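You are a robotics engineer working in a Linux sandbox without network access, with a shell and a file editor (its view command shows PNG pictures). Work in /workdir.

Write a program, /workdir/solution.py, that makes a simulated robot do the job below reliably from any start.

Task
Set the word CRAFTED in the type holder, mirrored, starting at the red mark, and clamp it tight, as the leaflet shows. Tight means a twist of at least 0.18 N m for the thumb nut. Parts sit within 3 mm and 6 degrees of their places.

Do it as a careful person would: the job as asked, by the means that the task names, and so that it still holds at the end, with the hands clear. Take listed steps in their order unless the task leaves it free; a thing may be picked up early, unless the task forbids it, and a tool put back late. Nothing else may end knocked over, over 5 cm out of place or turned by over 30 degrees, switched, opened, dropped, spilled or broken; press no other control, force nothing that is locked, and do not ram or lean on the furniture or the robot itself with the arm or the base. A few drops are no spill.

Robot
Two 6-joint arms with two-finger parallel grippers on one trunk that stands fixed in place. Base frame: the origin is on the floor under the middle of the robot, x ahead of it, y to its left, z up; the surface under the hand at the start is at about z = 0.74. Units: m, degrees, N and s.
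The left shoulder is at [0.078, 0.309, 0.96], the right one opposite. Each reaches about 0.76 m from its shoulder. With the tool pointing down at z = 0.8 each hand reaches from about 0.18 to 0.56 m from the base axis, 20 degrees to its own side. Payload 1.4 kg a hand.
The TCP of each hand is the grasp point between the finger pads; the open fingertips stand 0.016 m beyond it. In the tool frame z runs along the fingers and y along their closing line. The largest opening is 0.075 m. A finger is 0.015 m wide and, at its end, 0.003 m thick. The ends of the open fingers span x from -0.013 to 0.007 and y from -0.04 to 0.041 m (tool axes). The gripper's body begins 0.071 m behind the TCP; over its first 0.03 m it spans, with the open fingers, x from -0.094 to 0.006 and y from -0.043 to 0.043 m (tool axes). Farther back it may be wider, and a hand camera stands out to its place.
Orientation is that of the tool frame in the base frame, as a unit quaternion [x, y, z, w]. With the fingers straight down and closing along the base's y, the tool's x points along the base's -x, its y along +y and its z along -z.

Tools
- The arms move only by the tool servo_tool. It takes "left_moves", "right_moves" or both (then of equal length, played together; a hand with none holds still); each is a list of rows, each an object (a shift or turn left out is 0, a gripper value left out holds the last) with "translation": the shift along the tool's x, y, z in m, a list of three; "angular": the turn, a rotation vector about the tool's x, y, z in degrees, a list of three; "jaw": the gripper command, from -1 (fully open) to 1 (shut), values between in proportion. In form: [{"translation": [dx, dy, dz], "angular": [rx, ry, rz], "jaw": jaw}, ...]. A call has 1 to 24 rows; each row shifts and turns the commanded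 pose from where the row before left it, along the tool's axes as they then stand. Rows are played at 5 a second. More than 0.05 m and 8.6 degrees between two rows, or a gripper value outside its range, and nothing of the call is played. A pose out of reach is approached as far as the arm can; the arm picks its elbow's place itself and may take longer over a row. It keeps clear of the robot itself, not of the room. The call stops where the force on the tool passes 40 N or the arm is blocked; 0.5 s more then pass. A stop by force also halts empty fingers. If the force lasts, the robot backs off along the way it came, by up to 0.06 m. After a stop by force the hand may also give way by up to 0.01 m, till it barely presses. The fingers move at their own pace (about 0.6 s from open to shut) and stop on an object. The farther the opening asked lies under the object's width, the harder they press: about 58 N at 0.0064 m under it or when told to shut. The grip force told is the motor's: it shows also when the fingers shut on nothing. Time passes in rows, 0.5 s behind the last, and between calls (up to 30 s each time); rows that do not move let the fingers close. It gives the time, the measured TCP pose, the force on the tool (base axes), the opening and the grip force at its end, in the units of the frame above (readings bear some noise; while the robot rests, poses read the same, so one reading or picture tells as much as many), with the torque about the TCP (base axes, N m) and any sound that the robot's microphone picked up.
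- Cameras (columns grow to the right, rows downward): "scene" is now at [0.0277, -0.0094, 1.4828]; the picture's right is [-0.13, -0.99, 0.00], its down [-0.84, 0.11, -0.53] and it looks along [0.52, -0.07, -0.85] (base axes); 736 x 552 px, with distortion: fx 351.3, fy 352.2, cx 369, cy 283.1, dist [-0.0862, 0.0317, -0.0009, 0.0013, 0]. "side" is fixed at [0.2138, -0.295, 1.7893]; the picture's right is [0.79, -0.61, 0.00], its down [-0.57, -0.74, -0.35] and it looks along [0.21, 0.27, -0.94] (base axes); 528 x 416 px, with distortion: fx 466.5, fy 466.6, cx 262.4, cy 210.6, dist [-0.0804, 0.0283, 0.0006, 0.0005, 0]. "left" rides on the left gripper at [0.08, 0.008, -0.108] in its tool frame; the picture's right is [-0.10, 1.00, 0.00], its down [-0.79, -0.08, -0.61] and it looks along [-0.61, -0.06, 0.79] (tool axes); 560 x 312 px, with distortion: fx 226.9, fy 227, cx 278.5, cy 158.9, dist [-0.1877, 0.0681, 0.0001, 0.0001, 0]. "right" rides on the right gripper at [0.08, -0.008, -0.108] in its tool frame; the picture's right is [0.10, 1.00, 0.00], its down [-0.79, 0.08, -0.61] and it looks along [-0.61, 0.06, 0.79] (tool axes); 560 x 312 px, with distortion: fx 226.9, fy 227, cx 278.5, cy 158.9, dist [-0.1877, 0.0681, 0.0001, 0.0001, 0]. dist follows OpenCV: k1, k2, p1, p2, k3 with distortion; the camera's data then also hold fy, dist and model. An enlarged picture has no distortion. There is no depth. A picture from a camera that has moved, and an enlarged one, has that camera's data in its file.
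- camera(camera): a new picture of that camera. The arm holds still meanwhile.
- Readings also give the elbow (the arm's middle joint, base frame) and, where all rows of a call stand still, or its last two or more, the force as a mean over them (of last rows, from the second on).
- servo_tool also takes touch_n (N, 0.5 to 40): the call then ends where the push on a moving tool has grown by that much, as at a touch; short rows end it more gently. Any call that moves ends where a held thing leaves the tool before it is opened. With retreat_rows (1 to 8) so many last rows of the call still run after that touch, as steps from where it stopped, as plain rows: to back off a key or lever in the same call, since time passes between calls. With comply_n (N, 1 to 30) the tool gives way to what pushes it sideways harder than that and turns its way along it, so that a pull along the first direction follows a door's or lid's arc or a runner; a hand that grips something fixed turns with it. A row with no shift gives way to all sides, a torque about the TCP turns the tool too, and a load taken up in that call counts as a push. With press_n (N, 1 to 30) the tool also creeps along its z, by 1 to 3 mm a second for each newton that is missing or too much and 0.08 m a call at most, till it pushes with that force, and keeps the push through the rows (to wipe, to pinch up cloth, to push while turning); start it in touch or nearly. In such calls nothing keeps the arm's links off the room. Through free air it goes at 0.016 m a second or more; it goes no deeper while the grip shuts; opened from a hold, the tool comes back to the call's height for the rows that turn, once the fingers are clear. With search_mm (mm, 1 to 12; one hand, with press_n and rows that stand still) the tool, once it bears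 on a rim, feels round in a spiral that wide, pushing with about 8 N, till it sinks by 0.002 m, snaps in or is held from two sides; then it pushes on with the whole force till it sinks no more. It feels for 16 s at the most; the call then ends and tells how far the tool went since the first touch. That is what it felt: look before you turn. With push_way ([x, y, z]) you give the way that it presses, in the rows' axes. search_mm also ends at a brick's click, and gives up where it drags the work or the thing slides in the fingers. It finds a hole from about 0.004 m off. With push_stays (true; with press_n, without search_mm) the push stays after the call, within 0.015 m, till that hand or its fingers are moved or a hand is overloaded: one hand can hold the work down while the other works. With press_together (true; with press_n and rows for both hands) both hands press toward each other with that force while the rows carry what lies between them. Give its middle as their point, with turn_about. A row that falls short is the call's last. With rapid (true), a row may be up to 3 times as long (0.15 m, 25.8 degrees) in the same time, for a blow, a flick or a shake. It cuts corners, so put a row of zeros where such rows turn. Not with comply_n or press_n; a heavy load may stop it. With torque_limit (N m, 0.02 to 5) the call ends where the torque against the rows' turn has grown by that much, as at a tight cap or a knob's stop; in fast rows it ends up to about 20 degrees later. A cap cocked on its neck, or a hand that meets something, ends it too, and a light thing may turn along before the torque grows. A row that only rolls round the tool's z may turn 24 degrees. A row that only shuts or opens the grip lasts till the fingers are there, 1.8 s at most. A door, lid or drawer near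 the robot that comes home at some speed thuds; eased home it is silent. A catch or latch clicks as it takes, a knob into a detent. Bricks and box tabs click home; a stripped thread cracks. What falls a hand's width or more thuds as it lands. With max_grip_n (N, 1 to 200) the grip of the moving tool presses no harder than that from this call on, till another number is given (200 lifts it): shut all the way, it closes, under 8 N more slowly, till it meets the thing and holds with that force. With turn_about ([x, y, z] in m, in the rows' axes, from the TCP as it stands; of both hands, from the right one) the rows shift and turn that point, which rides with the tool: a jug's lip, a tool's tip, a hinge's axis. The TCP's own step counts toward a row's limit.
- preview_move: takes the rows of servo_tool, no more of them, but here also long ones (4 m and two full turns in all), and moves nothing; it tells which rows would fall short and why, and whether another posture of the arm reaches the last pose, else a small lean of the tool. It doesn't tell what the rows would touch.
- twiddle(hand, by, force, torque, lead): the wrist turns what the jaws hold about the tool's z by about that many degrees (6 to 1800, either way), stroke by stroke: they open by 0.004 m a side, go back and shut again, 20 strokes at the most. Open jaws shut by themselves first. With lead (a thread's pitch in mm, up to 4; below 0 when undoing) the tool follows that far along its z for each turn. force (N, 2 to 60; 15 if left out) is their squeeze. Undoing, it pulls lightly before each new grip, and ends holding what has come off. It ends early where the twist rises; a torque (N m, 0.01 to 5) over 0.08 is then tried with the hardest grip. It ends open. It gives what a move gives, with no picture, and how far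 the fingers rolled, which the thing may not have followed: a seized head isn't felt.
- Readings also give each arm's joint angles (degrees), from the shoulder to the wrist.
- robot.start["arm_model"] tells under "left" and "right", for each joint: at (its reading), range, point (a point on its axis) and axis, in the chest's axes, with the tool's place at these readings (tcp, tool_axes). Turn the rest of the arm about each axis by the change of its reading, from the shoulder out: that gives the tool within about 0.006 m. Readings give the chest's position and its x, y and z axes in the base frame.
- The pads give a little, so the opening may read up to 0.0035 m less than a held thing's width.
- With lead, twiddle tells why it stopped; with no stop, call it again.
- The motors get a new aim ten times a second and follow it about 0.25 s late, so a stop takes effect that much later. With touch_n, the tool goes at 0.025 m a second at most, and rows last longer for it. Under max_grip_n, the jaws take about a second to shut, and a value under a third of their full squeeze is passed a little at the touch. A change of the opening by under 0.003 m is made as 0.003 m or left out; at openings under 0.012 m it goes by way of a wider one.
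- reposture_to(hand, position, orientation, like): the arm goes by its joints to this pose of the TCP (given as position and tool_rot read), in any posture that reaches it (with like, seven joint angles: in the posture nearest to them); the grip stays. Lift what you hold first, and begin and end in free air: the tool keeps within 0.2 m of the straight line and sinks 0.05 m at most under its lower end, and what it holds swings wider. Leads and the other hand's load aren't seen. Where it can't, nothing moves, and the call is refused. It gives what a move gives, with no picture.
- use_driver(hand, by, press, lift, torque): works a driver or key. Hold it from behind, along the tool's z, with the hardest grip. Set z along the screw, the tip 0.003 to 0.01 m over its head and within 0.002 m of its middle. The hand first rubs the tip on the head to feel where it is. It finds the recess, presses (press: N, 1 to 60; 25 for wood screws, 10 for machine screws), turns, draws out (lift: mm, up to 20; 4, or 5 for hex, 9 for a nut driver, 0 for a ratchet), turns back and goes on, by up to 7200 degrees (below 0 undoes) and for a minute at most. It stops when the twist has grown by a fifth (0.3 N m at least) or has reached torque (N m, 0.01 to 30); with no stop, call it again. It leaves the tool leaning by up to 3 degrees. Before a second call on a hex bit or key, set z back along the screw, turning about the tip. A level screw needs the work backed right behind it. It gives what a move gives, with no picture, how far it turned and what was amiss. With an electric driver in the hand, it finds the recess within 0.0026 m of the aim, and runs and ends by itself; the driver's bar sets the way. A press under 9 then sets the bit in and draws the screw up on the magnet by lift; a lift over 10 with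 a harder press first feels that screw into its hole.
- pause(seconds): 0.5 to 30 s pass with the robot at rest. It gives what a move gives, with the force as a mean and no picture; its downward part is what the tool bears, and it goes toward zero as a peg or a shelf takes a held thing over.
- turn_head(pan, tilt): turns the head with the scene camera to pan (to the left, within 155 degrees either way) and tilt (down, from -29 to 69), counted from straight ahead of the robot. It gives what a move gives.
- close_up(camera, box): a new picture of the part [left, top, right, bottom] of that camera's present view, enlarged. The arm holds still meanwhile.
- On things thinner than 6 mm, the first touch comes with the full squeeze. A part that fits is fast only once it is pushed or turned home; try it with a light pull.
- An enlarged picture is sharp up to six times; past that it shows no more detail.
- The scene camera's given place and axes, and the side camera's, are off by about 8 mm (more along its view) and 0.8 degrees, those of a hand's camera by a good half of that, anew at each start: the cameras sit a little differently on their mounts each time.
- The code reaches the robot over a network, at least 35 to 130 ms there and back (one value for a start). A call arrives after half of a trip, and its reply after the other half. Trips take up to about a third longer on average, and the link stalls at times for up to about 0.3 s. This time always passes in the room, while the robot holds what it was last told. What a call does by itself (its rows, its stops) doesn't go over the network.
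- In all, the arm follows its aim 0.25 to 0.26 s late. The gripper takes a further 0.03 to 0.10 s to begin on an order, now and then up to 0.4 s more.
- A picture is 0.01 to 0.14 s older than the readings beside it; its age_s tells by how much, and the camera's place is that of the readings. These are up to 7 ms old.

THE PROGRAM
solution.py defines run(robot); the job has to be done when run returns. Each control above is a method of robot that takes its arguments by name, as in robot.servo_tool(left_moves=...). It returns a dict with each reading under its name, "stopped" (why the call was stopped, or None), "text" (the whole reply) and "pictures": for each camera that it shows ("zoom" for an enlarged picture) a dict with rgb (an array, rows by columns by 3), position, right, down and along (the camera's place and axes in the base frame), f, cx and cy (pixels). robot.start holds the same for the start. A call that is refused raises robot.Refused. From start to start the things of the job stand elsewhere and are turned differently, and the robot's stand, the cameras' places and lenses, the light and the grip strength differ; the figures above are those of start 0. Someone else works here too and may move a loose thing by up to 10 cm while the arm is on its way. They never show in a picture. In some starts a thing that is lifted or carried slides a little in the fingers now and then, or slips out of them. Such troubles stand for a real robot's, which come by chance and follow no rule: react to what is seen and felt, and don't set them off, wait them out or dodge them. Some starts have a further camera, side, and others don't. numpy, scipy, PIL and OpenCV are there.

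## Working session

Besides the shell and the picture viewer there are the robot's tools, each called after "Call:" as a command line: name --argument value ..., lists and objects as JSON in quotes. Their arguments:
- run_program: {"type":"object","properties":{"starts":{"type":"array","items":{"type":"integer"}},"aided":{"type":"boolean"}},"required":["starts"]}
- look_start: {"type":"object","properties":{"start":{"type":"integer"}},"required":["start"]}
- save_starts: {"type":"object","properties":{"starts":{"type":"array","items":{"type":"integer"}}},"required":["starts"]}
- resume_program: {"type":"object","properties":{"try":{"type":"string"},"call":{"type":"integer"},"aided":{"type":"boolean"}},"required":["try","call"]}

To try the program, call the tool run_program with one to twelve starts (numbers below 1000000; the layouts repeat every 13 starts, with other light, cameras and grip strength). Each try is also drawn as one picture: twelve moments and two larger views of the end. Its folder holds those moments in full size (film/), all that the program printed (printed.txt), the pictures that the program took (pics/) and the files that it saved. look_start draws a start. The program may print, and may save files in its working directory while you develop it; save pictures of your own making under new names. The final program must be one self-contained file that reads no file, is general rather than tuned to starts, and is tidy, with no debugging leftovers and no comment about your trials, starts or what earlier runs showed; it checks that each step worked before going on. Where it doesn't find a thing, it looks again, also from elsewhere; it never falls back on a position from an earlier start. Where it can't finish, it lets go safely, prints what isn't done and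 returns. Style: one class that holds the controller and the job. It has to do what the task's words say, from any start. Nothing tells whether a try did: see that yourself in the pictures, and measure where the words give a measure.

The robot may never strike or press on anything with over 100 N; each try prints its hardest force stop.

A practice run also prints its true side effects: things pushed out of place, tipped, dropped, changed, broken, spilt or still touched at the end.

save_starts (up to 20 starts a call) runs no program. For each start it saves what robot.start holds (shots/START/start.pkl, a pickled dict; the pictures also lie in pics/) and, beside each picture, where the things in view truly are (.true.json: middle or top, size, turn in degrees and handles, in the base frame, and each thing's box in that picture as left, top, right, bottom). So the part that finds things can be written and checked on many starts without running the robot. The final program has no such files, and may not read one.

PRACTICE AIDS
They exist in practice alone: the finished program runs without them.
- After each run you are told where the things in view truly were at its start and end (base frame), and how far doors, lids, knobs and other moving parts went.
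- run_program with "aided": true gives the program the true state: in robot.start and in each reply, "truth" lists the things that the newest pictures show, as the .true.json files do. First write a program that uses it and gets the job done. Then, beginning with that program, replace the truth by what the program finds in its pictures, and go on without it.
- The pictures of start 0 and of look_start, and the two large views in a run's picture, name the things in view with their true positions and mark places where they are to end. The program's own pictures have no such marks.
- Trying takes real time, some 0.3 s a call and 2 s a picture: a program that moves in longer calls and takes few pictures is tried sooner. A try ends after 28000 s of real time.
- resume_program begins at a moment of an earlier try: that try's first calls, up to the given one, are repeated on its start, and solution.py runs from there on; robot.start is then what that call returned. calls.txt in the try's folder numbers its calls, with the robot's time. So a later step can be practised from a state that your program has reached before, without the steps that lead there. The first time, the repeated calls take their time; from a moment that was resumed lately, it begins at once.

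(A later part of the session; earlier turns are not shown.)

```bash
cd /workdir && cat src/e_job.py
```

```text
# ---------------------------------------------------------------- the job

TRAVEL_HEIGHT = TABLE + 0.052
OVERVIEW = (0.5, 0.0, TABLE)
STAND = block("robot's stand", np.array([(-0.2, -0.42), (-0.2, 0.42), (0.2, 0.42), (0.2, -0.42)]), 0.135)
SWIVELS, TILTS = np.arange(0, 360, 15), np.arange(-40, 56, 5)
AWKWARD = 0.5 * ((TILTS - 15) / 35) ** 2
SPOTS = np.array([(x, y) for x in np.arange(0.29, 0.48, 0.03) for y in np.arange(-0.28, 0.29, 0.04)])
SPARE = 0.005


def spot_efforts(base):
    """How hard it is for an arm to work on the table, by spot, heading and tilt."""
    tools = np.array([[grip_pose((0, 0), yaw, tilt, TABLE + 0.012, TABLE + 0.027) for tilt in TILTS] for yaw in SWIVELS])
    return np.array([strain(ik(base - [*spot, 0], tools)) for spot in SPOTS]) + AWKWARD


def onward(efforts, ends):
    """The cost of going on from each spot and heading, given what each grip (arm, swivel, tilt) costs at its far end."""
    return np.min([(np.roll(efforts, -k, 2) + ends[:, None, None, k]).min((0, 3)) for k in range(len(SWIVELS))], 0) + 1.5


def setback(reason):
    """A step went wrong in a way that a new look at the table may mend."""
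    raise InterruptedError(reason)


class Typesetter:
    """Sets the word in the holder and clamps it: look at the table, do the next thing that is missing, look again."""

    def __init__(self, robot):
        self.robot = robot
        self.reply = robot.start
        self.lenses = robot.start["pictures"]
        self.arms = [self.new_arm(name) for name in ARM_BASES]
        self.head = None
        self.overview = None
        self.holder = self.plate = None
        self.fixtures, self.boards, self.loose, self.row = [], [], [], []
        self.nuts, self.tight = {}, []
        self.plate_on = False
        self.detours = 0
        self.efforts = np.array([spot_efforts(arm.base) for arm in self.arms])

    # ------------------------------------------------------------ readings and motion

    def new_arm(self, name):
        base = np.add(ARM_BASES[name], [0, 0, self.reply["chest position"][2]])
        T = self.reading(name)
        q = ik(base, T)
        return Record(name=name, base=base, outward=np.sign(base[1]), read=q, slack=np.zeros(6), goal=q, aim=T, way=np.zeros(6), lag=LAG_ON.copy(),
                      error=np.zeros(15), doubt=ARM_DOUBT.copy(), looked_from=q, eye=inv(T) @ camera_pose(self.lenses[name]),
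                      opening=0.075, held=None, hold=None, hold_known=False, parked=False, calibrated=False)

    def reading(self, name):
        return pose(self.reply[name + "_position"], Rotation.from_quat(self.reply[name + "_tool_rot"]).as_matrix())

    def call(self, control, **arguments):
        reply = getattr(self.robot, control)(**arguments)
        if "left_position" in reply:
            self.reply = reply
            for arm in self.arms:
                arm.read = ik(arm.base, self.reading(arm.name))
                arm.opening = reply[arm.name + "_gripper_width"]
        return reply

    def true_pose(self, arm, q):
        """Where the fingers are when the links stand at q, by what the hand's camera has shown so far."""
        return nudged(shifted(fk(arm.base, q + arm.error[:6]), arm.error[6:9]), arm.error[9:])

    def tool(self, arm):
        return self.true_pose(arm, arm.read + arm.slack)

    def joints_for(self, arm, T):
        """The joint readings at which the fingers come to T, at the end of an exact move."""
        return ik(arm.base, shifted(nudged(T, -arm.error[9:]), -arm.error[6:9])) - arm.error[:6] + APPROACH * PLAY

    def follow(self, arm, path, jaw=None, **options):
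        """Lead the joints along a path, each aimed ahead by its lag. Gives the reason if the arm stopped early."""
        rows, arm.parked = [], False
        for q in path:
            arm.way = np.where(np.abs(q - arm.goal) > 0.03, np.sign(q - arm.goal), arm.way)
            target = fk(arm.base, q + arm.way * np.where(arm.way == APPROACH, arm.lag, LAG_BACK))
            rows += rows_between(arm.aim, target, {} if jaw is None else {"jaw": jaw})
            arm.slack = np.clip(arm.slack - (q - arm.goal), -PLAY, PLAY)
            arm.goal, arm.aim = q, target
        for first in range(-(-len(rows) % 24), len(rows), 24):
            stopped = self.call("servo_tool", **{arm.name + "_moves": rows[max(first, 0):first + 24]}, **options)["stopped"]
            if stopped:
                self.rest_here(arm)
                return stopped
        return None

    def rest_here(self, arm):
        """After a stop, the robot's command is the measured pose."""
        arm.goal, arm.aim, arm.way = arm.read, self.reading(arm.name), np.zeros(6)

    def relax(self, arm):
        """Take the command back to where the hand is, so that it neither presses nor springs when the jaws open."""
        here = self.reading(arm.name)
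        self.call("servo_tool", **{arm.name + "_moves": rows_between(arm.aim, here, {})})
        arm.goal, arm.aim, arm.way = ik(arm.base, here), here, np.zeros(6)

    def move(self, arm, path, **options):
        stopped = self.follow(arm, path, **options)
        if stopped:
            setback(f"the {arm.name} arm {stopped}")

    def set_jaw(self, arm, opening, **options):
        self.call("servo_tool", **{arm.name + "_moves": [{"jaw": jaw_for(opening)}] * 3}, **options)

    def upwards(self, arm, rise, step=0.012):
        count = int(abs(rise) / step) + 1
        return [lifted(arm.base, arm.goal, rise * (i + 1) / count) for i in range(count)]

    def hand_cloud(self, arm):
        """Points of the hand and of what it holds, in the tool frame."""
        points = list(hand_points(round(arm.opening / MM)))
        if arm.held:
            points.append(apply(arm.hold, arm.held.form.corners))
        return np.concatenate(points)

    def travel(self, arm, q, jaw=None):
        """Go to joints q, or to straight above them, just high enough to pass over everything."""
        cloud = self.hand_cloud(arm)

        def lowest(joints):
            return apply(self.true_pose(arm, joints), cloud)[:, 2].min()

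        def route(corners):
            line = [p for a, b in zip(corners, corners[1:]) for p in between(a, b, int(np.max(np.abs(b - a) / [4, 5, 6, 7, 7, 7.5])) + 1)]
            heights = np.linspace(*np.maximum([lowest(arm.goal), lowest(q)], TRAVEL_HEIGHT), len(line) + 1)[1:]
            return [lifted(arm.base, p, height - lowest(p)) for p, height in zip(line, heights)]

        def room(path):
            return clearance(np.array([apply(self.true_pose(arm, p), cloud) for p in path]), self.fixtures + [STAND]).min()

        def drawn_in(joints):
            return joints + 0.5 * (np.r_[joints[0], 15, 95, 55, joints[4:]] - joints)

        path = route([arm.goal, q])
        if room(path) < 0.015:
            path = max(path, route([arm.goal, drawn_in(arm.goal), drawn_in(q), q]), key=room)
        rise = TRAVEL_HEIGHT - lowest(arm.goal)
        self.move(arm, (self.upwards(arm, rise) if rise > 0.002 else []) + path, jaw=jaw)

    def settle(self, arm, q, tolerance=None, tries=4):
        """Come down on joints q from just above; with a tolerance (m), again and again until the readings agree."""
        for _ in range(tries):
            height = fk(arm.base, arm.goal)[2, 3] - fk(arm.base, q)[2, 3]
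            path = self.upwards(arm, 0.036 - height) if height < 0.03 else []
            top, middle = lifted(arm.base, q, max(height, 0.036)) - APPROACH * BACK_OFF, lifted(arm.base, q, 0.021)
            self.move(arm, path + [top - APPROACH * 0.2, top] + between(top, middle, 5) + between(middle, q, 5))
            arm.lag = np.clip(arm.lag + 0.4 * APPROACH * (q - arm.read), LAG_ON - 1.2, LAG_ON + 1.2)
            miss = gap(fk(arm.base, q), fk(arm.base, arm.read))
            if tolerance is None or np.linalg.norm(miss[:3] * [1, 1, 0.5]) < tolerance:
                return

    def park(self, arm):
        if not arm.parked:
            self.travel(arm, np.array([40 * arm.outward, -5, 105, 73, 0, 0]))
            arm.parked = True

    # ------------------------------------------------------------ pictures

    def zoom(self, camera, eye, point, times):
        """A view of a camera at pose eye, enlarged around a point."""
        lens = self.lenses[camera]
        local = apply(inv(eye), point)
        xy = local[:2] / max(local[2], 0.02)
        xy /= max(1.0, np.linalg.norm(xy) / 1.3)
        r2 = xy @ xy
        pixel = np.array([lens["cx"], lens["cy"]]) + lens["f"] * xy * (1 + lens["dist"][0] * r2 + lens["dist"][1] * r2 * r2)
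        size = np.array(lens["rgb"].shape[1::-1])
        half = size / times / 2
        pixel = np.clip(pixel, half, size - half)
        return view_of(self.call("close_up", camera=camera, box=np.r_[pixel - half, pixel + half].tolist())["pictures"]["zoom"], eye)

    def obstacles(self, without=None):
        items = [self.holder, self.plate, *self.row, *self.nuts.values(), *self.loose, *self.fixtures]
        return [item for item in items if item and item is not without and all(item is not arm.held for arm in self.arms)]

    def mounted(self):
        """What sits in its place in the holder."""
        return [*self.row, *[self.plate] * self.plate_on, *self.nuts.values()]

    def assembly(self):
        """The shape of the holder with its row and its plate."""
        parts = [self.holder, *self.row, *[self.plate] * self.plate_on]
        return joined([(item.form, inv(self.holder.T) @ item.T) for item in parts])

    def covers(self, arm, item):
        """What may hide parts of a thing from the hand's camera."""
        tool = self.tool(arm)
        skipped = self.fixtures + [*self.row, *[self.plate] * self.plate_on] * (item is self.holder)
        parts = [(other.form, other.T) for other in self.obstacles(item) if other not in skipped and apart(other.T, item.T) < 0.2]
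        if arm.held and arm.held is not item:
            parts.append((arm.held.form, tool @ arm.hold))
        return parts + [(finger_shape(round(arm.opening / MM, 1)), tool)]

    def calibrate_eye(self, arm):
        """Find where the hand's camera really sits, from its view of the fingertips."""
        self.travel(arm, ik(arm.base, pose([0.36, 0.2 * arm.outward, TABLE + 0.13], hand_turn(0, -5))))
        sights = []
        for opening in (0.016, 0.04, 0.075):
            self.set_jaw(arm, opening + 0.001)
            view = self.zoom(arm.name, arm.eye, [0, 0, 0.003], 3.2)
            sights.append((view, [(finger_shape(round(arm.opening / MM, 1)), pose())]))
        view, ((form, _),) = sights[-1]
        starts = [best_shift(view, form, pose(arm.eye[:3, 2] * depth * MM), (), 0.014)[1] for depth in range(-15, 16, 5)]
        fits = [refine(sights, T, pose(), spread_of(0.01, 0.2), reaches=(10, 8, 6, 6, 4, 4, 3, 2, 2)) for T in starts]
        best = max(fits, key=lambda result: result.support)
        if best.support < 0.4:
            setback(f"the {arm.name} camera doesn't show the fingertips clearly")
        arm.eye = inv(best.T) @ arm.eye

    def error_map(self, arm, item):
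        """How a thing's seen pose shifts with each part of the arm's error."""
        lever = np.eye(6)
        lever[:3, 3:] = np.cross(item.T[:3, 3] - self.tool(arm)[:3, 3], np.eye(3))
        return lever @ np.hstack([jacobian(arm.base, arm.read + arm.error[:6]), np.eye(6)[:, :3], np.eye(6)])

    def glance(self, arm, point, times):
        """A new view of the hand's camera. What was known of the arm's error fades with the way it has come since the last."""
        keep = np.exp(-np.linalg.norm(arm.read - arm.looked_from) / 40)
        fade = np.diag([1] * 9 + [keep] * 6)
        arm.error, arm.looked_from = fade @ arm.error, arm.read
        fresh = block_diag(np.eye(6) * 0.1 ** 2, np.eye(3) * 1e-7, (1 - keep ** 2) * LOCAL_DOUBT + spread_of(0.0008, 0.15))
        arm.doubt = fade @ arm.doubt @ fade + fresh
        return self.zoom(arm.name, self.tool(arm) @ arm.eye, point, times)

    def look(self, arm, item, reach, view):
        """Find a thing in a view of the hand's camera, and share what differs between the thing's pose and the arm's error."""
        view.T = self.tool(arm) @ arm.eye
        H = self.error_map(arm, item)
        spread = item.doubt + H @ arm.doubt @ H.T
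        form = self.assembly() if item is self.holder else item.form
        found = locate(view, form, item.T, 4 * spread, self.covers(arm, item), reach)
        if found.support < 0.42 or found.count < 40:
            return False
        seen = inv(view.T) @ found.T
        along = np.r_[unit(item.T[:3, 3] - view.T[:3, 3]), 0, 0, 0]
        noise = found.spread + spread_of(0.0001, 0.1) + np.outer(along, along) * 0.0005 ** 2
        miss = gap(item.T, found.T)
        own = item.doubt
        if miss @ np.linalg.solve(spread + noise, miss) > 40:
            own = own + spread_of([0.02, 0.02, 0.004], [3, 3, 20])
        weight = np.linalg.inv(own + H @ arm.doubt @ H.T + noise)
        before = item.T
        for _ in range(3):
            miss = gap(item.T, self.tool(arm) @ arm.eye @ seen)
            arm.error = arm.error - arm.doubt @ H.T @ weight @ miss
            item.T = nudged(item.T, own @ weight @ miss)
        for part in self.mounted() * (item is self.holder):
            part.T = item.T @ inv(before) @ part.T
        arm.doubt = arm.doubt - arm.doubt @ H.T @ weight @ H @ arm.doubt
        return True

    def look_at_held(self, arm, view):
        """Measure how the held thing sits in the fingers; once that is known, only a clearly better fit replaces it."""
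        tool, item = self.tool(arm), arm.held
        view.T, item.T = tool @ arm.eye, tool @ arm.hold
        axes, covers = block_diag(tool[:3, :3], tool[:3, :3]), self.covers(arm, item)
        free, firm = (axes @ spread_of(*size) @ axes.T for size in (([0.002, 0.0007, 0.002], [1.5, 5, 1.5]), (0.0002, 0.3)))
        found = locate(view, item.form, item.T, free, covers, 0.006, axis=tool[:3, 1])
        if arm.hold_known:
            same = fit(view, item.form, item.T, firm, covers, reaches=(3, 2, 2))
            found = found if found.support > same.support + 0.1 else same
        if found.support < 0.3:
            return False
        arm.hold, arm.hold_known = inv(tool) @ found.T, True
        return True

    def calibrate_arm(self, arm):
        """Learn the arm's joint offsets from the holder, seen from two postures."""
        towards = self.holder.T[:3, 3] - arm.base
        distance = min(np.linalg.norm(towards[:2]) - 0.06, 0.47)
        place = arm.base * [1, 1, 0] + turn("z", heading(towards)) @ [distance, 0, TABLE + 0.13]
        seen = 0
        for swivel, tilt in ((0, 18), (-35, 25), (30, 12), (0, 30)):
            self.travel(arm, self.joints_for(arm, pose(place, hand_turn(heading(towards) + swivel * arm.outward, tilt))))
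            seen += self.look(arm, self.holder, 0.02 if seen else 0.05, self.glance(arm, middle_of(self.holder), 1.4))
            if seen == 2:
                return
        if not seen:
            setback(f"the {arm.name} camera doesn't find the holder")
```

```bash
cd /workdir && cat src/f_survey.py src/g_plan.py
```

```text
    # ------------------------------------------------------------ the survey of the table

    def head_view(self, point, times):
        return self.zoom("scene", self.head, point, times)

    def aim_head(self):
        self.call("turn_head", pan=0, tilt=56)
        self.head = camera_pose(self.call("camera", camera="scene")["pictures"]["scene"])

    def survey(self):
        """Park the arms and bring the list of things up to date; what looks unchanged is not examined again."""
        for arm in self.arms:
            self.park(arm)
        view = self.head_view(OVERVIEW, 1.3)
        sight = sight_of(view, lambda point: self.head_view(point, 6))
        changed = differences(self.overview, view)
        self.overview = view
        self.find_holder(sight, changed)
        self.find_fixtures(sight)
        self.loose = [item for item in self.loose if item.spot is not None and not (changed & item.spot).any()]
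        self.find_plate(sight, changed)
        self.find_loose(sight)

    def find_fixtures(self, sight):
        """The leaflet, the duster and the boards."""
        view, seen = sight.view, sight.materials
        self.fixtures, self.boards = [], []
        solid = morph(morph((seen.grey | seen.red) & sight.table & (seen.light > -0.15), cv2.MORPH_CLOSE, 15), cv2.MORPH_OPEN, 17)
        for pixels in blobs(solid, 3000):
            points = on_plane(view, pixels, TABLE)[:, :2]
            right, left = (points[np.argmin(points @ [1, s])] for s in (1, -1))
            along = unit(left - right)
            back = np.array([along[1], -along[0]])
            right, left = (right + along * extreme + back * ((points - right) @ back).min()
                           for extreme in (-0.008, (left - right) @ along + 0.008))
            self.fixtures.append(block("leaflet", [right, left, left + 0.2 * back, right + 0.2 * back], 0.25, 0.1 * back))
            sight.free &= ~filled(view, project(view, self.fixtures[-1].form.corners[:4]), 1)
        for pixels in blobs(morph(morph(seen.brass & sight.free, cv2.MORPH_CLOSE, 3), cv2.MORPH_OPEN, 9), 1500):
            cloth = filled(view, pixels, 4) & ~seen.green
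            outline = cv2.convexHull(on_plane(view, np.argwhere(cloth)[:, ::-1], TABLE)[:, :2].astype(np.float32))[:, 0]
            self.fixtures.append(block("duster", outline.astype(float), 0.034))
            sight.free &= ~morph(cloth, cv2.MORPH_DILATE, 5)
        for pixels in blobs(morph(morph(seen.wood & sight.free, cv2.MORPH_OPEN, 3), cv2.MORPH_CLOSE, 5), 2000):
            self.boards.append(block("board", oblong(view, pixels, TABLE + BOARD / 2).corners, BOARD))
        self.fixtures += self.boards

    def ground(self, place):
        """The height of the table or the board at a place."""
        return TABLE + BOARD * bool(clearance(np.array([[[place[0], place[1], TABLE + 0.003]]]), self.boards)[0] < 0)

    def dark_bars(self, sight):
        """Rectangles around the long dark things."""
        seen = sight.materials
        dark = morph((seen.red | ~seen.green & ~seen.brass & (seen.light < -0.12)) & sight.table, cv2.MORPH_OPEN, 3)
        bars = [oblong(sight.view, pixels, TABLE + 0.016) for pixels in blobs(dark, 500)]
        return [bar for bar in bars if 0.19 < bar.length < 0.3]

    def find_holder(self, sight, changed):
        form = holder_shape()
        if self.holder is None or (changed & silhouette(sight.view, self.holder, 8)).any():
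            marks = [on_plane(sight.view, pixels.mean(0), TABLE + 0.015)[:2] for pixels in blobs(sight.materials.red & sight.table, 30)]
            guesses = [flat([*bar.middle, TABLE], bar.yaw + half) for bar in self.dark_bars(sight) for half in (0, 180)]
            guesses = [T for T in guesses if any(apart(apply(T, [0.053, -0.028, 0]), mark) < 0.025 for mark in marks)]
            if self.holder and any(apart(apply(self.holder.T, [0.053, -0.028, 0]), mark) < 0.012 for mark in marks):
                guesses.insert(0, self.holder.T)
            for T in guesses:
                view = self.head_view(apply(T, [0, 0, 0.015]), 5.5)
                height = 0.0003 if self.holder else 0.015
                found = locate(view, form, T, spread_of([0.015, 0.015, height], [0.3, 0.3, 3]), (), 0.02)
                if found.support > 0.35:
                    break
            else:
                self.overview = None
                setback("the holder is not to be seen")
            level = flat([*found.T[:2, 3], TABLE], yaw_of(found.T))
            if self.holder is None:
                self.head = sight.view.T = view.T = level @ inv(found.T) @ view.T
                found.T = level
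            self.holder = thing("holder", form, level, doubt=spread_of([0.0015, 0.0015, 0.0005], [0.15, 0.15, 0.8]))
            sight.close_views.append(view)
            self.read_holder(view, found.T)
        for item in (self.holder, *self.row, *self.nuts.values()):
            sight.free &= ~silhouette(sight.view, item, 2) | (item is self.holder) & sight.materials.brass

    def read_holder(self, view, holder):
        """What already sits in and on the holder."""
        self.row, self.nuts = [], {}
        plate = holder @ pose([0, 0, HOLDER_TOP * MM])
        edge = SLOT_END
        for name in ROW:
            form, width = piece_shape(name), WIDTHS[name]
            T = holder @ pose(np.array([edge - width / 2, 0, SLOT_FLOOR]) * MM)
            if name in GLYPHS:
                matches = read_faces(view, apply(T, [-0.005, 0, 0]), T[2, 3] + 0.03, 0.007)
                match = max(matches.values(), key=lambda m: m.score + 0.05 * (m.name == name))
                if match.name != name or match.score < 0.55 or abs(wrap(match.yaw - yaw_of(holder))) > 15:
                    break
                T = flat([*match.place, T[2, 3]], yaw_of(holder))
            covers = [(self.holder.form, holder), (plate_shape(), plate)] + [(item.form, item.T) for item in self.row[-1:]]
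            found = fit(view, form, T, spread_of([0.003, 0.003, 0.0001], [0.3, 0.3, 3]), covers, 0.004 * (name == SPACER))
            x, y, _ = apply(inv(holder), found.T[:3, 3]) / MM
            if found.support < 0.35 or abs(y) > 1.3:
                break
            self.row.append(thing(name, form, self.holder.T @ pose(np.array([x, 0, SLOT_FLOOR]) * MM)))
            edge = x - width / 2

    def find_plate(self, sight, changed):
        if self.plate is None or (changed & silhouette(sight.view, self.plate, 4)).any():
            self.plate = None
            for bar in self.dark_bars(sight):
                if apart(bar.middle, self.holder.T) > 0.04 and not self.plate:
                    T = flat([*bar.middle, self.ground(bar.middle) + 0.008], wrap(bar.yaw + 90, 180) - 90)
                    view = self.head_view(T[:3, 3], 5.5)
                    sight.close_views.append(view)
                    found = locate(view, plate_shape(), T, spread_of([0.01, 0.01, 0.0001], [0.1, 0.1, 3]), (), 0.015)
                    if found.support > 0.45:
                        self.plate = thing("plate", plate_shape(), found.T, doubt=spread_of(0.002, [0.7, 0.7, 1]))
        if self.plate:
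            sight.free &= ~silhouette(sight.view, self.plate, 2)

    def find_loose(self, sight):
        """Name the small brass and grey things that aren't known yet."""
        view, seen = sight.view, sight.materials
        for item in self.loose:
            sight.free &= ~item.spot
        for mask, least, examine in ((seen.brass, 1.1e-4, self.examine_brass), (seen.grey, 0.5e-4, self.examine_grey)):
            for _ in range(25):
                left = blobs(morph(mask & sight.free, cv2.MORPH_OPEN, 2))
                if not left:
                    break
                centre = on_plane(view, left[0].mean(0), TABLE + 0.018)
                if len(left[0]) * (np.linalg.norm(centre - view.T[:3, 3]) / view.f) ** 2 < least:
                    break
                item = examine(close_view(sight, centre), centre, on_plane(view, left[0], TABLE + 0.018))
                spot = silhouette(view, item, 2) if item else None
                if not item or spot[tuple(left[0].astype(int).T[::-1])].mean() < 0.15:
                    outline = oblong(view, left[0], TABLE + 0.015).corners
                    item, spot = block("unknown", outline + 0.002 * unit(outline - outline.mean(0) + 1e-4), 0.03), filled(view, left[0], 1)
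                item.spot = spot
                self.loose.append(item)
                sight.free &= ~spot

    def examine_brass(self, view, centre, points):
        """The letter that stands near centre, or else how a brass piece lies there."""
        reach = min(np.abs(points - centre).max(), 0.03)
        matches = read_faces(view, centre, TABLE + 0.033, reach)
        match = max(matches.values(), key=lambda m: m.score)
        if match.score > 0.52:
            form, ground = piece_shape(match.name), self.ground(match.place)
            top = on_plane(view, project(view, [*match.place, TABLE + 0.033]), ground + 0.03)
            found = fit(view, form, flat([*top[:2], ground], match.yaw), spread_of([0.002, 0.002, 0.0002], [0.3, 0.3, 5]))
            if match.score + found.support > 1.22:
                return thing(match.name, form, found.T)
        return self.best_guess(view, centre, [("brass", piece_shape("brass"), stance, 360) for stance in ("side", "front", "head")], 0.4)

    def examine_grey(self, view, centre, points):
        nut = self.best_guess(view, centre, [("nut", nut_shape(), "upright", 1)], 0.35)
        if nut and nut.support > 0.55:
            return nut
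        kinds = [(SPACER, piece_shape(SPACER), stance, 180 if stance == "upright" else 360) for stance in ("upright", *LYING)]
        return self.best_guess(view, centre, kinds, nut.support + 0.1 if nut else 0.4) or nut

    def best_guess(self, view, centre, kinds, least):
        """Try each kind (name, shape, stance, period of its yaw) at all yaws; the best fit, if its support is enough."""
        ground, guesses = self.ground(centre), []
        for name, form, stance, period in kinds:
            height = np.ptp(form.corners @ STANCES[stance][2])
            place = on_plane(view, project(view, centre), ground + 0.7 * height)
            for yaw in range(0, period, 15):
                score, T = best_shift(view, form, resting(form, STANCES[stance], place, yaw, ground), (), 0.008)
                middle = middle_of(thing(name, form, T))
                place_now = on_plane(view, project(view, middle), ground + height / 2)
                guesses.append((score, thing(name, form, resting(form, STANCES[stance], place_now, yaw, ground), stance)))
        best, support = None, least
        for _, item in sorted(guesses, key=lambda guess: -guess[0])[:8]:
            found = fit(view, item.form, item.T, spread_of([0.003, 0.003, 0.0002], [0.5, 0.5, 8]))
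            if found.support > support:
                best, support, item.T = item, found.support, found.T
                item.support = support
        return best

    # ------------------------------------------------------------ planning

    def tightness(self, tools, opening, item):
        """A cost for each of some tool poses that grows as the hand nears other things, and is infinite where it would touch them."""
        fingers, body = (tools[:, None, :3, 3] + points @ tools[:, :3, :3].transpose(0, 2, 1) for points in hand_points(round(opening / MM)))
        others = self.obstacles(item) + [STAND]
        room = np.minimum(clearance(fingers, others), np.minimum(clearance(body, others), body[..., 2].min(1) - TABLE) - 0.005)
        return np.where(room < 0.001, np.inf, 2 * np.maximum(1 - room / 0.008, 0) ** 2)

    def reach_cost(self, arm, tools):
        nominal = tools.copy()
        nominal[..., :3, 3] -= arm.error[6:9]
        return strain(ik(arm.base, nominal) - arm.error[:6])

    def grip_costs(self, item, swivels, spare, without):
        """What it costs each arm to have its hand on a thing, by swivel and tilt."""
        costs = np.full((len(self.arms), len(SWIVELS), len(TILTS)), np.inf)
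        for k in np.flatnonzero(np.isin(SWIVELS, swivels)):
            tools = np.array([grip_on(item, SWIVELS[k], tilt) for tilt in TILTS])
            costs[:, k] = [self.reach_cost(arm, tools) + AWKWARD for arm in self.arms]
            able = np.isfinite(costs[:, k]).any(0)
            costs[:, k, able] += self.tightness(tools[able], width_across(item, tools[0])[1] + 2 * spare, without)
        return costs

    def crowding(self, item):
        """How little room there is around each spot."""
        others = self.obstacles(item)
        near, far = (clearance(np.array([ring(*spot, TABLE + 0.003, radius, 12) for spot in SPOTS]), others) for radius in (0.02, 0.065))
        return np.where(near < 0.02, np.inf, 1 - far / 0.03)

    def plan(self, item, goal):
        """The next move that brings a thing towards its goal: straight there, or first to a free spot, turned or set upright."""
        swivels = SWIVELS if item.name == "nut" else (0, 180)
        turns = swivels if item.name in ("nut", "plate", SPACER) else (0,)
        ends = self.grip_costs(thing(item.name, item.form, goal), swivels, 0.0, item)
        twins = np.array([np.roll(ends, -int(angle / 15), 1) for angle in turns])
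        picks = self.grip_costs(item, (0, 180) if item.name == "plate" else SWIVELS, SPARE, item)
        if item.name != "nut":
            picks += (np.abs(wrap(SWIVELS, 90)) > 0)[:, None] * (2 + np.abs(wrap(SWIVELS, 90)) / 15)[:, None]
        direct = picks + twins
        twin, a, k, j = np.unravel_index(direct.argmin(), direct.shape)
        limit = direct.min() if item.stance == "upright" else np.inf
        detour = None if item.name == "plate" else self.plan_detour(item, picks, twins.min(0), limit - 2 * self.detours)
        if detour or not np.isfinite(limit):
            return detour
        item.T = item.T @ flat((0, 0, 0), -turns[twin])
        return Record(arm=self.arms[a], grip=inv(item.T) @ grip_on(item, (SWIVELS[k] + turns[twin]) % 360, TILTS[j]), spot=None)

    def plan_detour(self, item, picks, ends, limit):
        """The best move to a free spot, if it and what must follow cost less than limit."""
        efforts = self.efforts + self.crowding(item)[:, None, None]
        then = onward(efforts, ends)
        options = [(picks, TILTS, then)]
        if item.stance != "upright":
            then = np.minimum(then, then.min() + 4)
            then = np.roll(then + np.roll(then, 12, 1), 6 * (item.stance == "front"), 1) / 2
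            swing, allowed = min(lean_of(item.T), 98), 20 if item.stance == "front" else 12
            options, rightings = [], np.full_like(picks, np.inf)
            for k, sign in ((0, 1), (12, -1)):
                tilts = np.clip(np.round((TILTS + sign * swing) / 5).astype(int) * 5, -35, 45)
                lean = np.abs(TILTS + sign * swing - tilts)
                extra = np.full(picks.shape[1:], np.inf)
                extra[k] = np.where(lean > allowed, np.inf, 1.5 * (lean / allowed) ** 2)
                options.append((picks + extra, tilts, then))
                rest = (efforts + then[..., None]).min((1, 2))[:, np.searchsorted(TILTS, tilts)]
                rightings = np.minimum(rightings, extra + rest[:, None])
            options.append((picks, TILTS, onward(efforts, rightings)))
        best = None
        for takes, tilts, then in options:
            a, k, j = np.nonzero(np.isfinite(takes))
            yaw = (k[:, None] + np.arange(len(SWIVELS))) % len(SWIVELS)
            total = takes[a, k, j][:, None, None] + efforts[a[:, None], :, yaw, np.searchsorted(TILTS, tilts[j])[:, None]] + then.T
            for index in np.argsort(total, None)[:1500]:
                n, y, spot = np.unravel_index(index, total.shape)
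                if total[n, y, spot] >= limit:
                    break
                grip = inv(item.T) @ grip_on(item, SWIVELS[k[n]], TILTS[j[n]])
                tool = set_down_pose(item.form, inv(grip), SPOTS[spot], SWIVELS[yaw[n, y]], tilts[j[n]])
                cost = total[n, y, spot] + self.tightness(tool[None], width_across(item, item.T @ grip)[1] + 2 * SPARE, item)[0]
                if cost < limit:
                    best, limit = Record(arm=self.arms[a[n]], grip=grip, spot=tool, cost=cost), cost
        return best

    def plan_strokes(self, nut):
        """The arm, tilt and headings of the widest stroke that turns a nut on its stud."""
        best = None
        for arm in self.arms:
            yaws = heading(nut.T[:3, 3] - arm.base) + np.arange(90, -91, -5)
            for tilt in range(10, 41, 5):
                tools = np.array([self.stroke_pose(nut, yaw, tilt) for yaw in yaws])
                cost = self.reach_cost(arm, tools) + 0.5 * self.tightness(tools, 0.042, nut)
                for run in np.split(np.arange(len(yaws)), np.flatnonzero(np.diff(cost < 1.5)) + 1):
                    merit = len(run) - 0.2 * abs(tilt - 15) - 4 * cost[run].mean()
                    if len(run) > 8 and cost[run[0]] < 1.5 and (best is None or merit > best.merit):
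                        best = Record(arm=arm, tilt=tilt, first=yaws[run[0]], last=yaws[run[-1]], merit=merit)
        return best

    def stroke_pose(self, nut, yaw, tilt):
        return grip_pose(nut.T[:3, 3], yaw, tilt, nut.T[2, 3] + 0.004, nut.T[2, 3] + NUT_HEIGHT * MM)
```

```bash
cd /workdir && cat src/h_hands.py src/z_dev.py exp.py; cat t_survey.py t_plan.py mont.py; ls runs; ls runs/015_start0
```

```text
    # ------------------------------------------------------------ taking and putting

    def take(self, arm, item, grip):
        """Pick a thing up; grip is the tool's pose in the thing's frame."""
        least, most = width_across(item, item.T @ grip)
        self.travel(arm, self.joints_for(arm, item.T @ grip), jaw=jaw_for(most + 2 * SPARE))
        if not self.look(arm, item, 0.018, self.glance(arm, middle_of(item), 1.5 if item.name == "plate" else 2.4)):
            setback(f"the {item.name} isn't where it was")
        for _ in range(4):
            self.settle(arm, self.joints_for(arm, item.T @ grip))
            if not self.look(arm, item, 0.005, self.glance(arm, middle_of(item), 1.5 if item.name == "plate" else 3.5)):
                setback(f"the {item.name} isn't between the fingers")
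            miss = gap(item.T @ grip, self.tool(arm))[:3]
            if abs(miss[2]) < 0.0013 and np.linalg.norm(miss) < 0.002:
                break
        self.set_jaw(arm, 0, max_grip_n=40)
        if not least - 0.004 < arm.opening < most + 0.001:
            setback(f"the grip on the {item.name} is wrong")
        arm.held, arm.hold, arm.hold_known = item, inv(self.tool(arm)) @ item.T, False
        arm.hold[1, 3] -= (inv(self.tool(arm)) @ [*middle_of(item), 1])[1]
        self.loose = [other for other in self.loose if other is not item]
        self.relax(arm)
        self.move(arm, self.upwards(arm, 0.02, 0.005))
        if arm.opening < least - 0.004:
            setback(f"the {item.name} slipped out")

    def lower(self, arm, depth):
        """Go down by depth and a little more; gives how much of the depth is left, below 0 if nothing bears the hand."""
        start = fk(arm.base, arm.read)[2, 3]
        self.move(arm, self.upwards(arm, -depth - 0.008, 0.003))
        return depth - (start - fk(arm.base, arm.read)[2, 3])

    def let_go(self, arm):
        self.relax(arm)
        self.set_jaw(arm, min(arm.opening + 2 * SPARE, 0.075))
        arm.held = None
        self.move(arm, self.upwards(arm, 0.03, 0.006))

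    def set_down(self, arm, tool):
        """Rest the held thing on the table, with the tool at about this pose."""
        self.travel(arm, self.joints_for(arm, tool))
        self.settle(arm, lifted(arm.base, self.joints_for(arm, tool), 0.008))
        if self.lower(arm, 0.008) < -0.005:
            self.lower(arm, 0.0)
        self.let_go(arm)

    def offset(self, arm, place):
        """The held thing's pose as seen from its place in the holder."""
        return inv(self.holder.T @ place) @ self.tool(arm) @ arm.hold

    def sight_place(self, arm, place):
        """Measure the holder and the held thing in one picture."""
        view = self.glance(arm, (self.tool(arm) @ arm.hold)[:3, 3], 1.3 if arm.held.name == "plate" else 2.0)
        if not self.look_at_held(arm, view):
            setback(f"the {arm.held.name} isn't in the fingers as it should be")
        if not self.look(arm, self.holder, 0.008, view):
            setback("the holder isn't where it was")

    def line_up(self, arm, place, height, tolerance):
        """Hold the thing at a height over its place in the holder, within a tolerance along and across the slot."""
        marks = np.array([(-0.097, 0, 0), (0.097, 0, 0)]) * (arm.held.name == "plate")
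        for attempt in range(8):
            self.settle(arm, self.joints_for(arm, shifted(self.holder.T @ place, height * UP) @ inv(arm.hold)), 0.8 * min(tolerance))
            self.sight_place(arm, place)
            miss = (apply(self.offset(arm, place), marks) - marks)[:, :2]
            self.note("line_up", arm.held.name, (miss * 1e3).round(1).tolist() if marks.any() else "", gap(pose(), self.offset(arm, place)))
            if np.all(np.abs(miss) < np.multiply(tolerance, 1 + 0.12 * attempt)):
                return
        setback(f"the {arm.held.name} doesn't line up")

    def slide(self, arm, by):
        """Lead the held piece along the slot towards the red mark."""
        self.relax(arm)
        tool = self.tool(arm)
        start = self.joints_for(arm, tool) - arm.read
        steps = between(np.zeros(3), self.holder.T[:3, 0] * by - 0.001 * UP, int(by / 0.002) + 1)
        self.move(arm, [self.joints_for(arm, shifted(tool, step)) - start for step in steps])

    def set_piece(self, arm, place):
        """Lower the held piece into the slot beside the last one and slide it up to that."""
        name = arm.held.name
        for _ in range(3):
            if name == SPACER:
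                self.line_up(arm, place, 0.033, (0.001, 0.0015))
            self.line_up(arm, place, 0.015, (0.001 if name == SPACER else 0.003, 0.0009))
            left = self.lower(arm, self.offset(arm, place)[2, 3])
            self.note("lowered", left)
            if left < 0.004:
                self.slide(arm, self.packed(name)[0, 3] - place[0, 3] + 0.008)
                return self.let_go(arm)
        setback(f"the {name} doesn't go into the slot")

    def set_nut(self, arm, place):
        """Put the held nut on its stud."""
        for _ in range(3):
            self.line_up(arm, place, 0.0075, (0.0009, 0.0009))
            left = self.lower(arm, self.offset(arm, place)[2, 3])
            self.note("lowered", left)
            if left < 0.0025:
                return self.let_go(arm)
        setback("the nut doesn't go on its stud")

    def packed(self, name):
        """A piece's pose in the holder when the row is pushed up to the red mark."""
        before = sum(WIDTHS[other] for other in ROW[:ROW.index(name)])
        return pose(np.array([SLOT_END - before - WIDTHS[name] / 2, 0, SLOT_FLOOR]) * MM)

    def entry(self, name):
        """Where in the holder a piece is lowered: some way from the last one, as far as there is room."""
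        edge = apply(inv(self.holder.T), self.row[-1].T[:3, 3])[0] / MM - WIDTHS[self.row[-1].name] / 2 if self.row else SLOT_END
        return pose(np.array([max(edge - 6 - WIDTHS[name] / 2, (edge - SLOT_END) / 2), 0, SLOT_FLOOR]) * MM)

    def advance(self, item, place, finish):
        """Make one move with a thing: to its place in the holder, where finish sets it, or else to a free spot."""
        move = self.plan(item, self.holder.T @ place)
        if move is None:
            setback(f"no hand can get at the {item.name}")
        arm = move.arm
        self.note("advance", item.name, item.stance, arm.name, "direct" if move.spot is None else move.spot[:2, 3].round(2), self.joints_for(arm, item.T @ move.grip).round().tolist())
        self.take(arm, item, move.grip)
        self.detours = self.detours + 1 if move.spot is not None else 0
        if move.spot is not None:
            return self.set_down(arm, move.spot)
        self.travel(arm, self.joints_for(arm, self.holder.T @ place @ inv(arm.hold)))
        if item.name != "plate":
            self.look_at_held(arm, self.glance(arm, self.tool(arm)[:3, 3], 3.5))
        self.sight_place(arm, place)
        finish(arm, place)


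import pickle, time, sys
np.set_printoptions(precision=2, suppress=True, linewidth=200)


def overlay(view, parts, covers=()):
    im = view.rgb[:, :, ::-1].astype(np.uint8).copy()
    for k, (form, T) in enumerate(parts):
        idx = visible_edges(view, form, T, covers)
        for p in project(view, apply(T, form.points[idx]))[::2]:
            cv2.circle(im, (int(p[0] * 16), int(p[1] * 16)), 8, [(255, 0, 255), (0, 255, 255), (255, 255, 0)][k % 3], -1, cv2.LINE_AA, 4)
    return im


class Dev(Typesetter):
    count = 0
    calls = 0
    loud = False
    truth = []

    def note(self, *a):
        out = []
        for v in a:
            if isinstance(v, np.ndarray) and v.shape == (6,):
                v = np.r_[v[:3] * 1e3, np.degrees(v[3:])].round(1)
            out.append(round(v, 4) if isinstance(v, float) else v)
        print(f"[{self.calls} t{self.reply['t']:.0f}]", *out)

    def call(self, control, **k):
        self.calls += 1
        r = super().call(control, **k)
        if r.get("truth"):
            self.truth = r["truth"]
        if r.get("stopped"):
            self.note("STOP", control, r["stopped"])
        if "sound" in r.get("text", "") or "heard" in r.get("text", ""):
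            self.note("SOUND", [l for l in r["text"].split("\n") if "sound" in l or "heard" in l])
        return r

    def snap(self, tag, view, parts, covers=()):
        self.count += 1
        cv2.imwrite(f"v{self.calls:04d}_{tag}.jpg", overlay(view, parts, covers), [cv2.IMWRITE_JPEG_QUALITY, 90])

    def true_of(self, item):
        m = middle_of(item)
        c = [t for t in self.truth if "board" not in t["name"] and "centre" in t]
        return min(c, key=lambda t: np.linalg.norm(m - t["centre"])) if c else None

    def look(self, arm, item, reach, view):
        before, tool = item.T, self.tool(arm)
        r = super().look(arm, item, reach, view)
        view.T = self.tool(arm) @ arm.eye
        if self.loud or not r: self.note("look", arm.name[0], item.name, "ok" if r else "FAIL", "item", gap(before, item.T), "tool", gap(tool, self.tool(arm)))
        self.snap("look_" + item.name, view, [(self.assembly() if item is self.holder else item.form, item.T)], self.covers(arm, item))
        return r

    def look_at_held(self, arm, view):
        tool, item = self.tool(arm), arm.held
        before = arm.hold
        r = super().look_at_held(arm, view)
        if self.loud or not r or np.linalg.norm(gap(before, arm.hold)[:3]) > 0.002: self.note("held", item.name, "ok" if r else "FAIL", gap(before, arm.hold))
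        self.snap("held_" + item.name, view, [(item.form, tool @ arm.hold)], self.covers(arm, item))
        return r

    def dump(self, name="state.pkl"):
        pickle.dump({k: v for k, v in self.__dict__.items() if k not in ("robot", "reply", "truth")}, open(name, "wb"))

    @classmethod
    def load(cls, robot, path, calls=0):
        J = cls.__new__(cls)
        J.__dict__.update(pickle.load(open("/workdir/runs/" + path, "rb")))
        J.robot, J.reply = robot, robot.start
        for k, v in Typesetter(Record(start=pickle.load(open("/workdir/shots/0/start.pkl", "rb")))).__dict__.items():
            J.__dict__.setdefault(k, v)
        if "t" not in J.reply:
            J.call("pause", seconds=0.5)
        return J

    def tell(self, tag, arm):
        r = self.reply
        lines = [l for l in r["text"].split("\n") if not l.startswith(("left_", "right_", "chest", "head", "t:", "truth")) and "allow a turn" not in l]
        self.note(tag, (self.tool(arm)[:3, 3] * 1e3).round(1), r[arm.name + "_ft_force"], r[arm.name + "_torque"], arm.opening, arm.read.round(1).tolist(), " | ".join(lines)[:420])

    def peek(self, names, tag="peek", point=None):
        v = self.head_view(self.holder.T[:3, 3] if point is None else point, 5.5)
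        self.snap(tag, v, [])
        self.note([(t["name"], t["centre"], t.get("yaw"), t.get("tilt")) for t in self.truth if any(n in t["name"] for n in names) and apart(t["centre"], self.holder.T) < 0.15])

    def follow(self, arm, path, jaw=None, **options):
        before = arm.read
        r = super().follow(arm, path, jaw, **options)
        with open("moves.pkl", "ab") as f:
            pickle.dump(dict(arm=arm.name, before=before, path=np.array(path), way=arm.way, lag=arm.lag, read=arm.read, held=arm.held and arm.held.name,
                             by=sys._getframe(2).f_code.co_name), f)
        return r


def run(robot):
    J = Dev.load(robot, "014_start0/placed.pkl")
    for arm in J.arms:
        arm.slack = np.zeros(6)
    J.holder.form = holder_shape()
    J.row = [thing(n, piece_shape(n), J.holder.T @ pose([-0.0005, 0, 0]) @ J.packed(n)) for n in ROW]
    J.plate.T = J.holder.T @ pose([0, 0, HOLDER_TOP * MM]); J.plate_on = True
    nut = min([i for i in J.loose if i.name == "nut"], key=lambda i: i.T[0, 3])
    place = pose([STUD_AT * MM, 0, THREAD_START * MM])
    J.advance(nut, place, J.set_nut)
    nut.T = J.holder.T @ place; nut.doubt = spread_of([0.0002, 0.0002, 0.003], 0.5); J.nuts[1] = nut
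    S = J.plan_strokes(nut); arm = S.arm; J.note(S.tilt, S.first, S.last)
    at = lambda yaw: J.joints_for(arm, J.stroke_pose(nut, yaw, S.tilt))
    J.travel(arm, at(S.first), jaw=jaw_for(0.042))
    for k in range(16):
        v = J.glance(arm, nut.T[:3, 3], 2.0)
        J.look(arm, J.holder, 0.005, v); J.look(arm, nut, 0.004, v)
        z = (inv(J.holder.T) @ nut.T)[2, 3] * 1e3
        J.note("nut z", z, [(t["centre"][2], t["yaw"]) for t in J.truth if t["name"] in ("thumb nut", "type holder") and apart(t["centre"], nut.T) < 0.11])
        if np.linalg.norm(gap(fk(arm.base, at(S.first)), fk(arm.base, arm.read))[:3]) > 0.003:
            J.settle(arm, at(S.first))
        if z < 26.9:
            break
        J.set_jaw(arm, 0, max_grip_n=25)
        J.follow(arm, [at(y) for y in np.linspace(S.first, S.last, 24)[1:]], torque_limit=0.2)
        J.set_jaw(arm, 0.042)
        J.follow(arm, [at(y) for y in np.linspace(heading(-J.tool(arm)[:3, 0]), S.first, 24)[1:]])
    J.dump("near.pkl"); J.note("near")
    for stroke in range(3):
        J.set_jaw(arm, 0, max_grip_n=25)
        out = []
        for y in np.arange(S.first, S.last + 1, -10):
            J.follow(arm, [at(y - d) for d in (2.5, 5, 7.5, 10)])
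            out.append((round(float(heading(-J.reading(arm.name)[:3, 0]) - heading(-arm.aim[:3, 0])), 1), J.reply[arm.name + "_torque"][2]))
        J.note(out)
        J.relax(arm); J.set_jaw(arm, 0.042)
        J.follow(arm, [at(y) for y in np.linspace(heading(-J.tool(arm)[:3, 0]), S.first, 24)[1:]])
        v = J.glance(arm, nut.T[:3, 3], 2.0); J.look(arm, J.holder, 0.005, v); J.look(arm, nut, 0.004, v)
        J.note("nut z", (inv(J.holder.T) @ nut.T)[2, 3] * 1e3, [(t["centre"], t["yaw"]) for t in J.truth if t["name"] in ("thumb nut", "type holder") and apart(t["centre"], nut.T) < 0.11])
        if out[-1][1] > 0.5: break
from dev import *
class Fake:
    def __init__(s,st):
        s.start=pickle.load(open(f'shots/{st}/start.pkl','rb')); s.log=pickle.load(open(f'runs/007_start{st}/log.pkl','rb')); s.n=0
        s.start['pictures']['scene']=s.log[0]['pic']
    def turn_head(s,**k): return {}
    def camera(s,camera): return {'pictures':{'scene':s.log[0]['pic']}}
    def close_up(s,camera,box):
        s.n+=1
        if box[2]-box[0]>300: return {'pictures':{'zoom':s.log[1]['pic']}}
        p=s.log[0]['pic'];K=np.array([[p['f'],0,p['cx']],[0,p['fy'],p['cy']],[0,0,1]])
        c=cv2.undistortPoints(np.array([[[(box[0]+box[2])/2,(box[1]+box[3])/2]]]),K,p['dist'])[0,0]; f=p['f']*736/(box[2]-box[0])*0.97
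        cx,cy=368-f*c[0],276-f*c[1]; im=np.zeros((552,736,3),np.uint8)
        for l in s.log[1:]:
            q=l['pic'];k=f/q['f'];M=np.array([[k,0,cx-k*q['cx']],[0,k,cy-k*q['cy']]])
            w=cv2.warpAffine(q['rgb'],M,(736,552),flags=cv2.INTER_CUBIC);m=cv2.erode(cv2.warpAffine(np.ones((552,736),np.uint8),M,(736,552)),np.ones((7,7)))>0
            im[m]=w[m]
        return {'pictures':{'zoom':dict(rgb=im,f=f,cx=cx,cy=cy)}}
if __name__=='__main__':
  from tru import things
  ims=[]
  for st in map(int,sys.argv[1:]):
    r=Fake(st);J=Typesetter(r);J.park=lambda a:None;J.aim_head();t0=time.time();J.survey()
    tr=things(st)+[t for l in r.log for t in l['truth']]
    h=[t for t in tr if t['name']=='type holder'][0];off=np.array(h['centre'][:2])-J.holder.T[:2,3]
    out=[]
    for it in [J.holder,J.plate]+J.loose:
        m=middle_of(it);m[:2]+=off;t=min([t for t in tr if 'board' not in t['name']],key=lambda t:apart(m,t['centre']))
        d=(m-t['centre'])*1e3;nm=t['name'].split()[-1]
        ok=nm.lower()==it.name.lower()
        out.append(f"{it.name}{'' if ok else '!'+nm}({d[0]:.0f},{d[1]:.0f},{d[2]:.0f}"+(f",y{wrap(yaw_of(it.T)-t['yaw'],180 if it.name=='spacer' else 360):.0f}" if it.name not in('nut','brass','unknown') else '')+(f",{it.stance},t{t['tilt']},{heading(it.T[:3,2]):.0f}/{t['yaw']}" if it.stance!='upright' else '')+(f",s{it.support:.2f}" if hasattr(it,'support') else '')+")")
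    print(st,r.n,round(time.time()-t0,1),(off*1e3).round(),[f.name[0] for f in J.fixtures],' '.join(out))
    v=J.overview;im=v.rgb[:,:,::-1].astype(np.uint8).copy()
    for it in J.obstacles(): cv2.polylines(im,[cv2.convexHull(project(v,apply(it.T,it.form.corners)).astype(np.int32))],True,(255,0,255))
    ims.append(im[130:400])
  grid(ims[:8],2,'pics/m.png')
from dev import *
from tru import things
from t_survey import Fake
def world(st):
    r=Fake(st);J=Typesetter(r);J.park=lambda a:None;J.aim_head();J.survey();J.note=lambda *a:None
    return J
def show(J,item,place,out):
    for step in range(4):
        t0=time.time();m=J.plan(item,J.holder.T@place)
        if m is None: out.append(f'{item.name}:NONE');return
        T=item.T@m.grip; q=J.joints_for(m.arm,T); tilt=np.degrees(np.arcsin(-T[2,0]))
        sw=wrap(heading(-T[:3,0])-bearing(item))
        if m.spot is None:
            q2=J.joints_for(m.arm,J.holder.T@place@m.grip)
            out.append(f"{item.name}:{m.arm.name[0]}t{tilt:.0f}e{q[2]:.0f}/{q2[2]:.0f}");break
        out.append(f"{item.name}{'' if item.stance=='upright' else '_'+item.stance}>{m.arm.name[0]}s{sw:.0f}t{tilt:.0f}/{np.degrees(np.arcsin(-m.spot[2,0])):.0f}e{q[2]:.0f}c{m.cost:.0f}")
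        T=m.spot@inv(m.grip)
        if lean_of(T)<30:
            item.T=flat([*T[:2,3],TABLE],yaw_of(T));item.stance='upright'
        else: item.T=T
    J.loose=[o for o in J.loose if o is not item]
if __name__=='__main__':
  for st in map(int,sys.argv[1:]):
    J=world(st);out=[];t0=time.time()
    for name in ROW:
        c=[i for i in J.loose if i.name==name] or [i for i in J.loose if i.name=='brass']
        it=c[0];it.name=name;it.form=piece_shape(name)
        show(J,it,J.entry(name),out)
        J.row.append(thing(name,piece_shape(name),J.holder.T@J.packed(name)))
    show(J,J.plate,pose([0,0,0.025]),out); J.plate.T=J.holder.T@pose([0,0,0.02])
    for side,nut in zip((-1,1),[i for i in J.loose if i.name=='nut']):
        place=pose([side*STUD_AT*MM,0,0.0315]);show(J,nut,place,out)
        nut.T=J.holder.T@pose([side*STUD_AT*MM,0,0.024]);J.nuts[side]=nut
        s=J.plan_strokes(nut);out.append(s and f"[{s.arm.name[0]} t{s.tilt} {s.first-s.last:.0f}]" or '[NONE]')
    print(st,round(time.time()-t0),' '.join(out))
import sys
from PIL import Image, ImageDraw
def mont(files,out,cols=2,scale=1.0,label=True):
    ims=[Image.open(f).convert('RGB') for f in files]
    ims=[im.resize((int(im.width*scale),int(im.height*scale)),Image.LANCZOS) if scale!=1 else im for im in ims]
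    W=max(i.width for i in ims);H=max(i.height for i in ims)
    rows=(len(ims)+cols-1)//cols
    m=Image.new('RGB',(W*cols,H*rows))
    for j,im in enumerate(ims):
        if label: ImageDraw.Draw(im).text((3,3),files[j].split('/')[-1],fill=(255,0,255))
        m.paste(im,((j%cols)*W,(j//cols)*H))
    m.save(out)
if __name__=='__main__':
    mont(sys.argv[4:],sys.argv[1],int(sys.argv[2]),float(sys.argv[3]))
002_start2
003_start2
004_start2
005_start2
006_start0
006_start1
006_start7
007_start0
007_start10
007_start11
007_start12
007_start3
007_start5
007_start6
007_start7
007_start8
007_start9
008_start0
009_start0
010_start0
011_start0
013_start0
014_start0
015_start0
calls.txt
film
film.png
moves.pkl
pics
printed.txt
solution.py
v0476_look_nut.jpg
v0478_look_nut.jpg
v0483_held_nut.jpg
v0484_held_nut.jpg
v0484_look_holder.jpg
v0489_held_nut.jpg
v0489_look_holder.jpg
v0491_held_nut.jpg
v0491_look_holder.jpg
v0496_held_nut.jpg
v0496_look_holder.jpg
v0502_held_nut.jpg
v0502_look_holder.jpg
```

```bash
cd /workdir && cat runs/015_start0/printed.txt | cut -c1-300; python3 mont.py pics/m.png 2 1.3 runs/015_start0/v0483_held_nut.jpg runs/015_start0/v0491_held_nut.jpg runs/015_start0/v0491_look_holder.jpg runs/015_start0/v0502_look_holder.jpg
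```

```text
[474 t848] advance nut upright right direct [2.0, 28.0, 123.0, 27.0, 14.0, -88.0]
[476 t854] look r nut ok item [ 0.4  0.3 -0.2  0.1  0.1  1.5] tool [-0.7 -2.2  5.8 -1.  -1.3 -0.2]
[478 t858] look r nut ok item [-0.5  0.   0.   0.1 -0.   2.2] tool [ 1.4 -0.2 -0.1 -0.6  0.2 -0.3]
[483 t866] held nut ok [-0.4  0.  -0.2 -0.3 -0.3 -0.1]
[484 t866] held nut ok [ 0.  -0.   0.   0.1  0.  -0. ]
[484 t866] look r holder ok item [ 0.   0.6 -0.1  0.  -0.  -0.2] tool [-0.7 -3.3  2.2 -0.6  1.2  0.1]
[489 t882] held nut ok [ 0.  -0.  -0.1  0.1 -0.2 -0. ]
[489 t882] look r holder ok item [-0.7 -0.2 -0.  -0.   0.  -0.2] tool [ 1.6  0.5  0.5  0.2 -0.3  0. ]
[489 t882] line_up nut  [-1.1  4.2  8.8  0.8  0.7 -0. ]
[491 t887] held nut ok [ 0.  -0.1 -0.   0.1 -0.  -0. ]
[491 t887] look r holder ok item [ 0.   0.2 -0.  -0.   0.   0. ] tool [ 0.1 -0.3  0.2  0.1 -0.1 -0. ]
[491 t887] line_up nut  [ 0.3 -0.   7.3 -0.1  0.5 -0.1]
[492 t890] lowered 0.0039
[496 t901] held nut ok [-0.  -0.  -0.1  0.1 -0.1 -0. ]
[496 t901] look r holder ok item [ 0.1 -0.1  0.1  0.   0.  -0. ] tool [-0.1  0.2 -0.3 -0.  -0.2  0. ]
[496 t901] line_up nut  [-0.4  0.   7.1  0.4 -0.  -0.1]
[497 t903] lowered 0.0034
[502 t918] held nut ok [ 0.  -0.  -0.1  0.1 -0.2 -0. ]
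[502 t918] look r holder ok item [ 0. -0. -0.  0. -0.  0.] tool [-0.1  0.  -0.  -0.   0.1 -0. ]
[502 t918] line_up nut  [-0.7  0.2  7.6  0.1  0.3  0. ]
[503 t921] lowered 0.0033
Traceback (most recent call last):
  File "solution.py", line 1564, in run
    J.advance(nut, place, J.set_nut)
    ~~~~~~~~~^^^^^^^^^^^^^^^^^^^^^^^
  File "solution.py", line 1456, in advance
    finish(arm, place)
    ~~~~~~^^^^^^^^^^^^
  File "solution.py", line 1429, in set_nut
    setback("the nut doesn't go on its stud")
    ~~~~~~~^^^^^^^^^^^^^^^^^^^^^^^^^^^^^^^^^^
  File "solution.py", line 785, in setback
    raise InterruptedError(reason)
InterruptedError: the nut doesn't go on its stud
```

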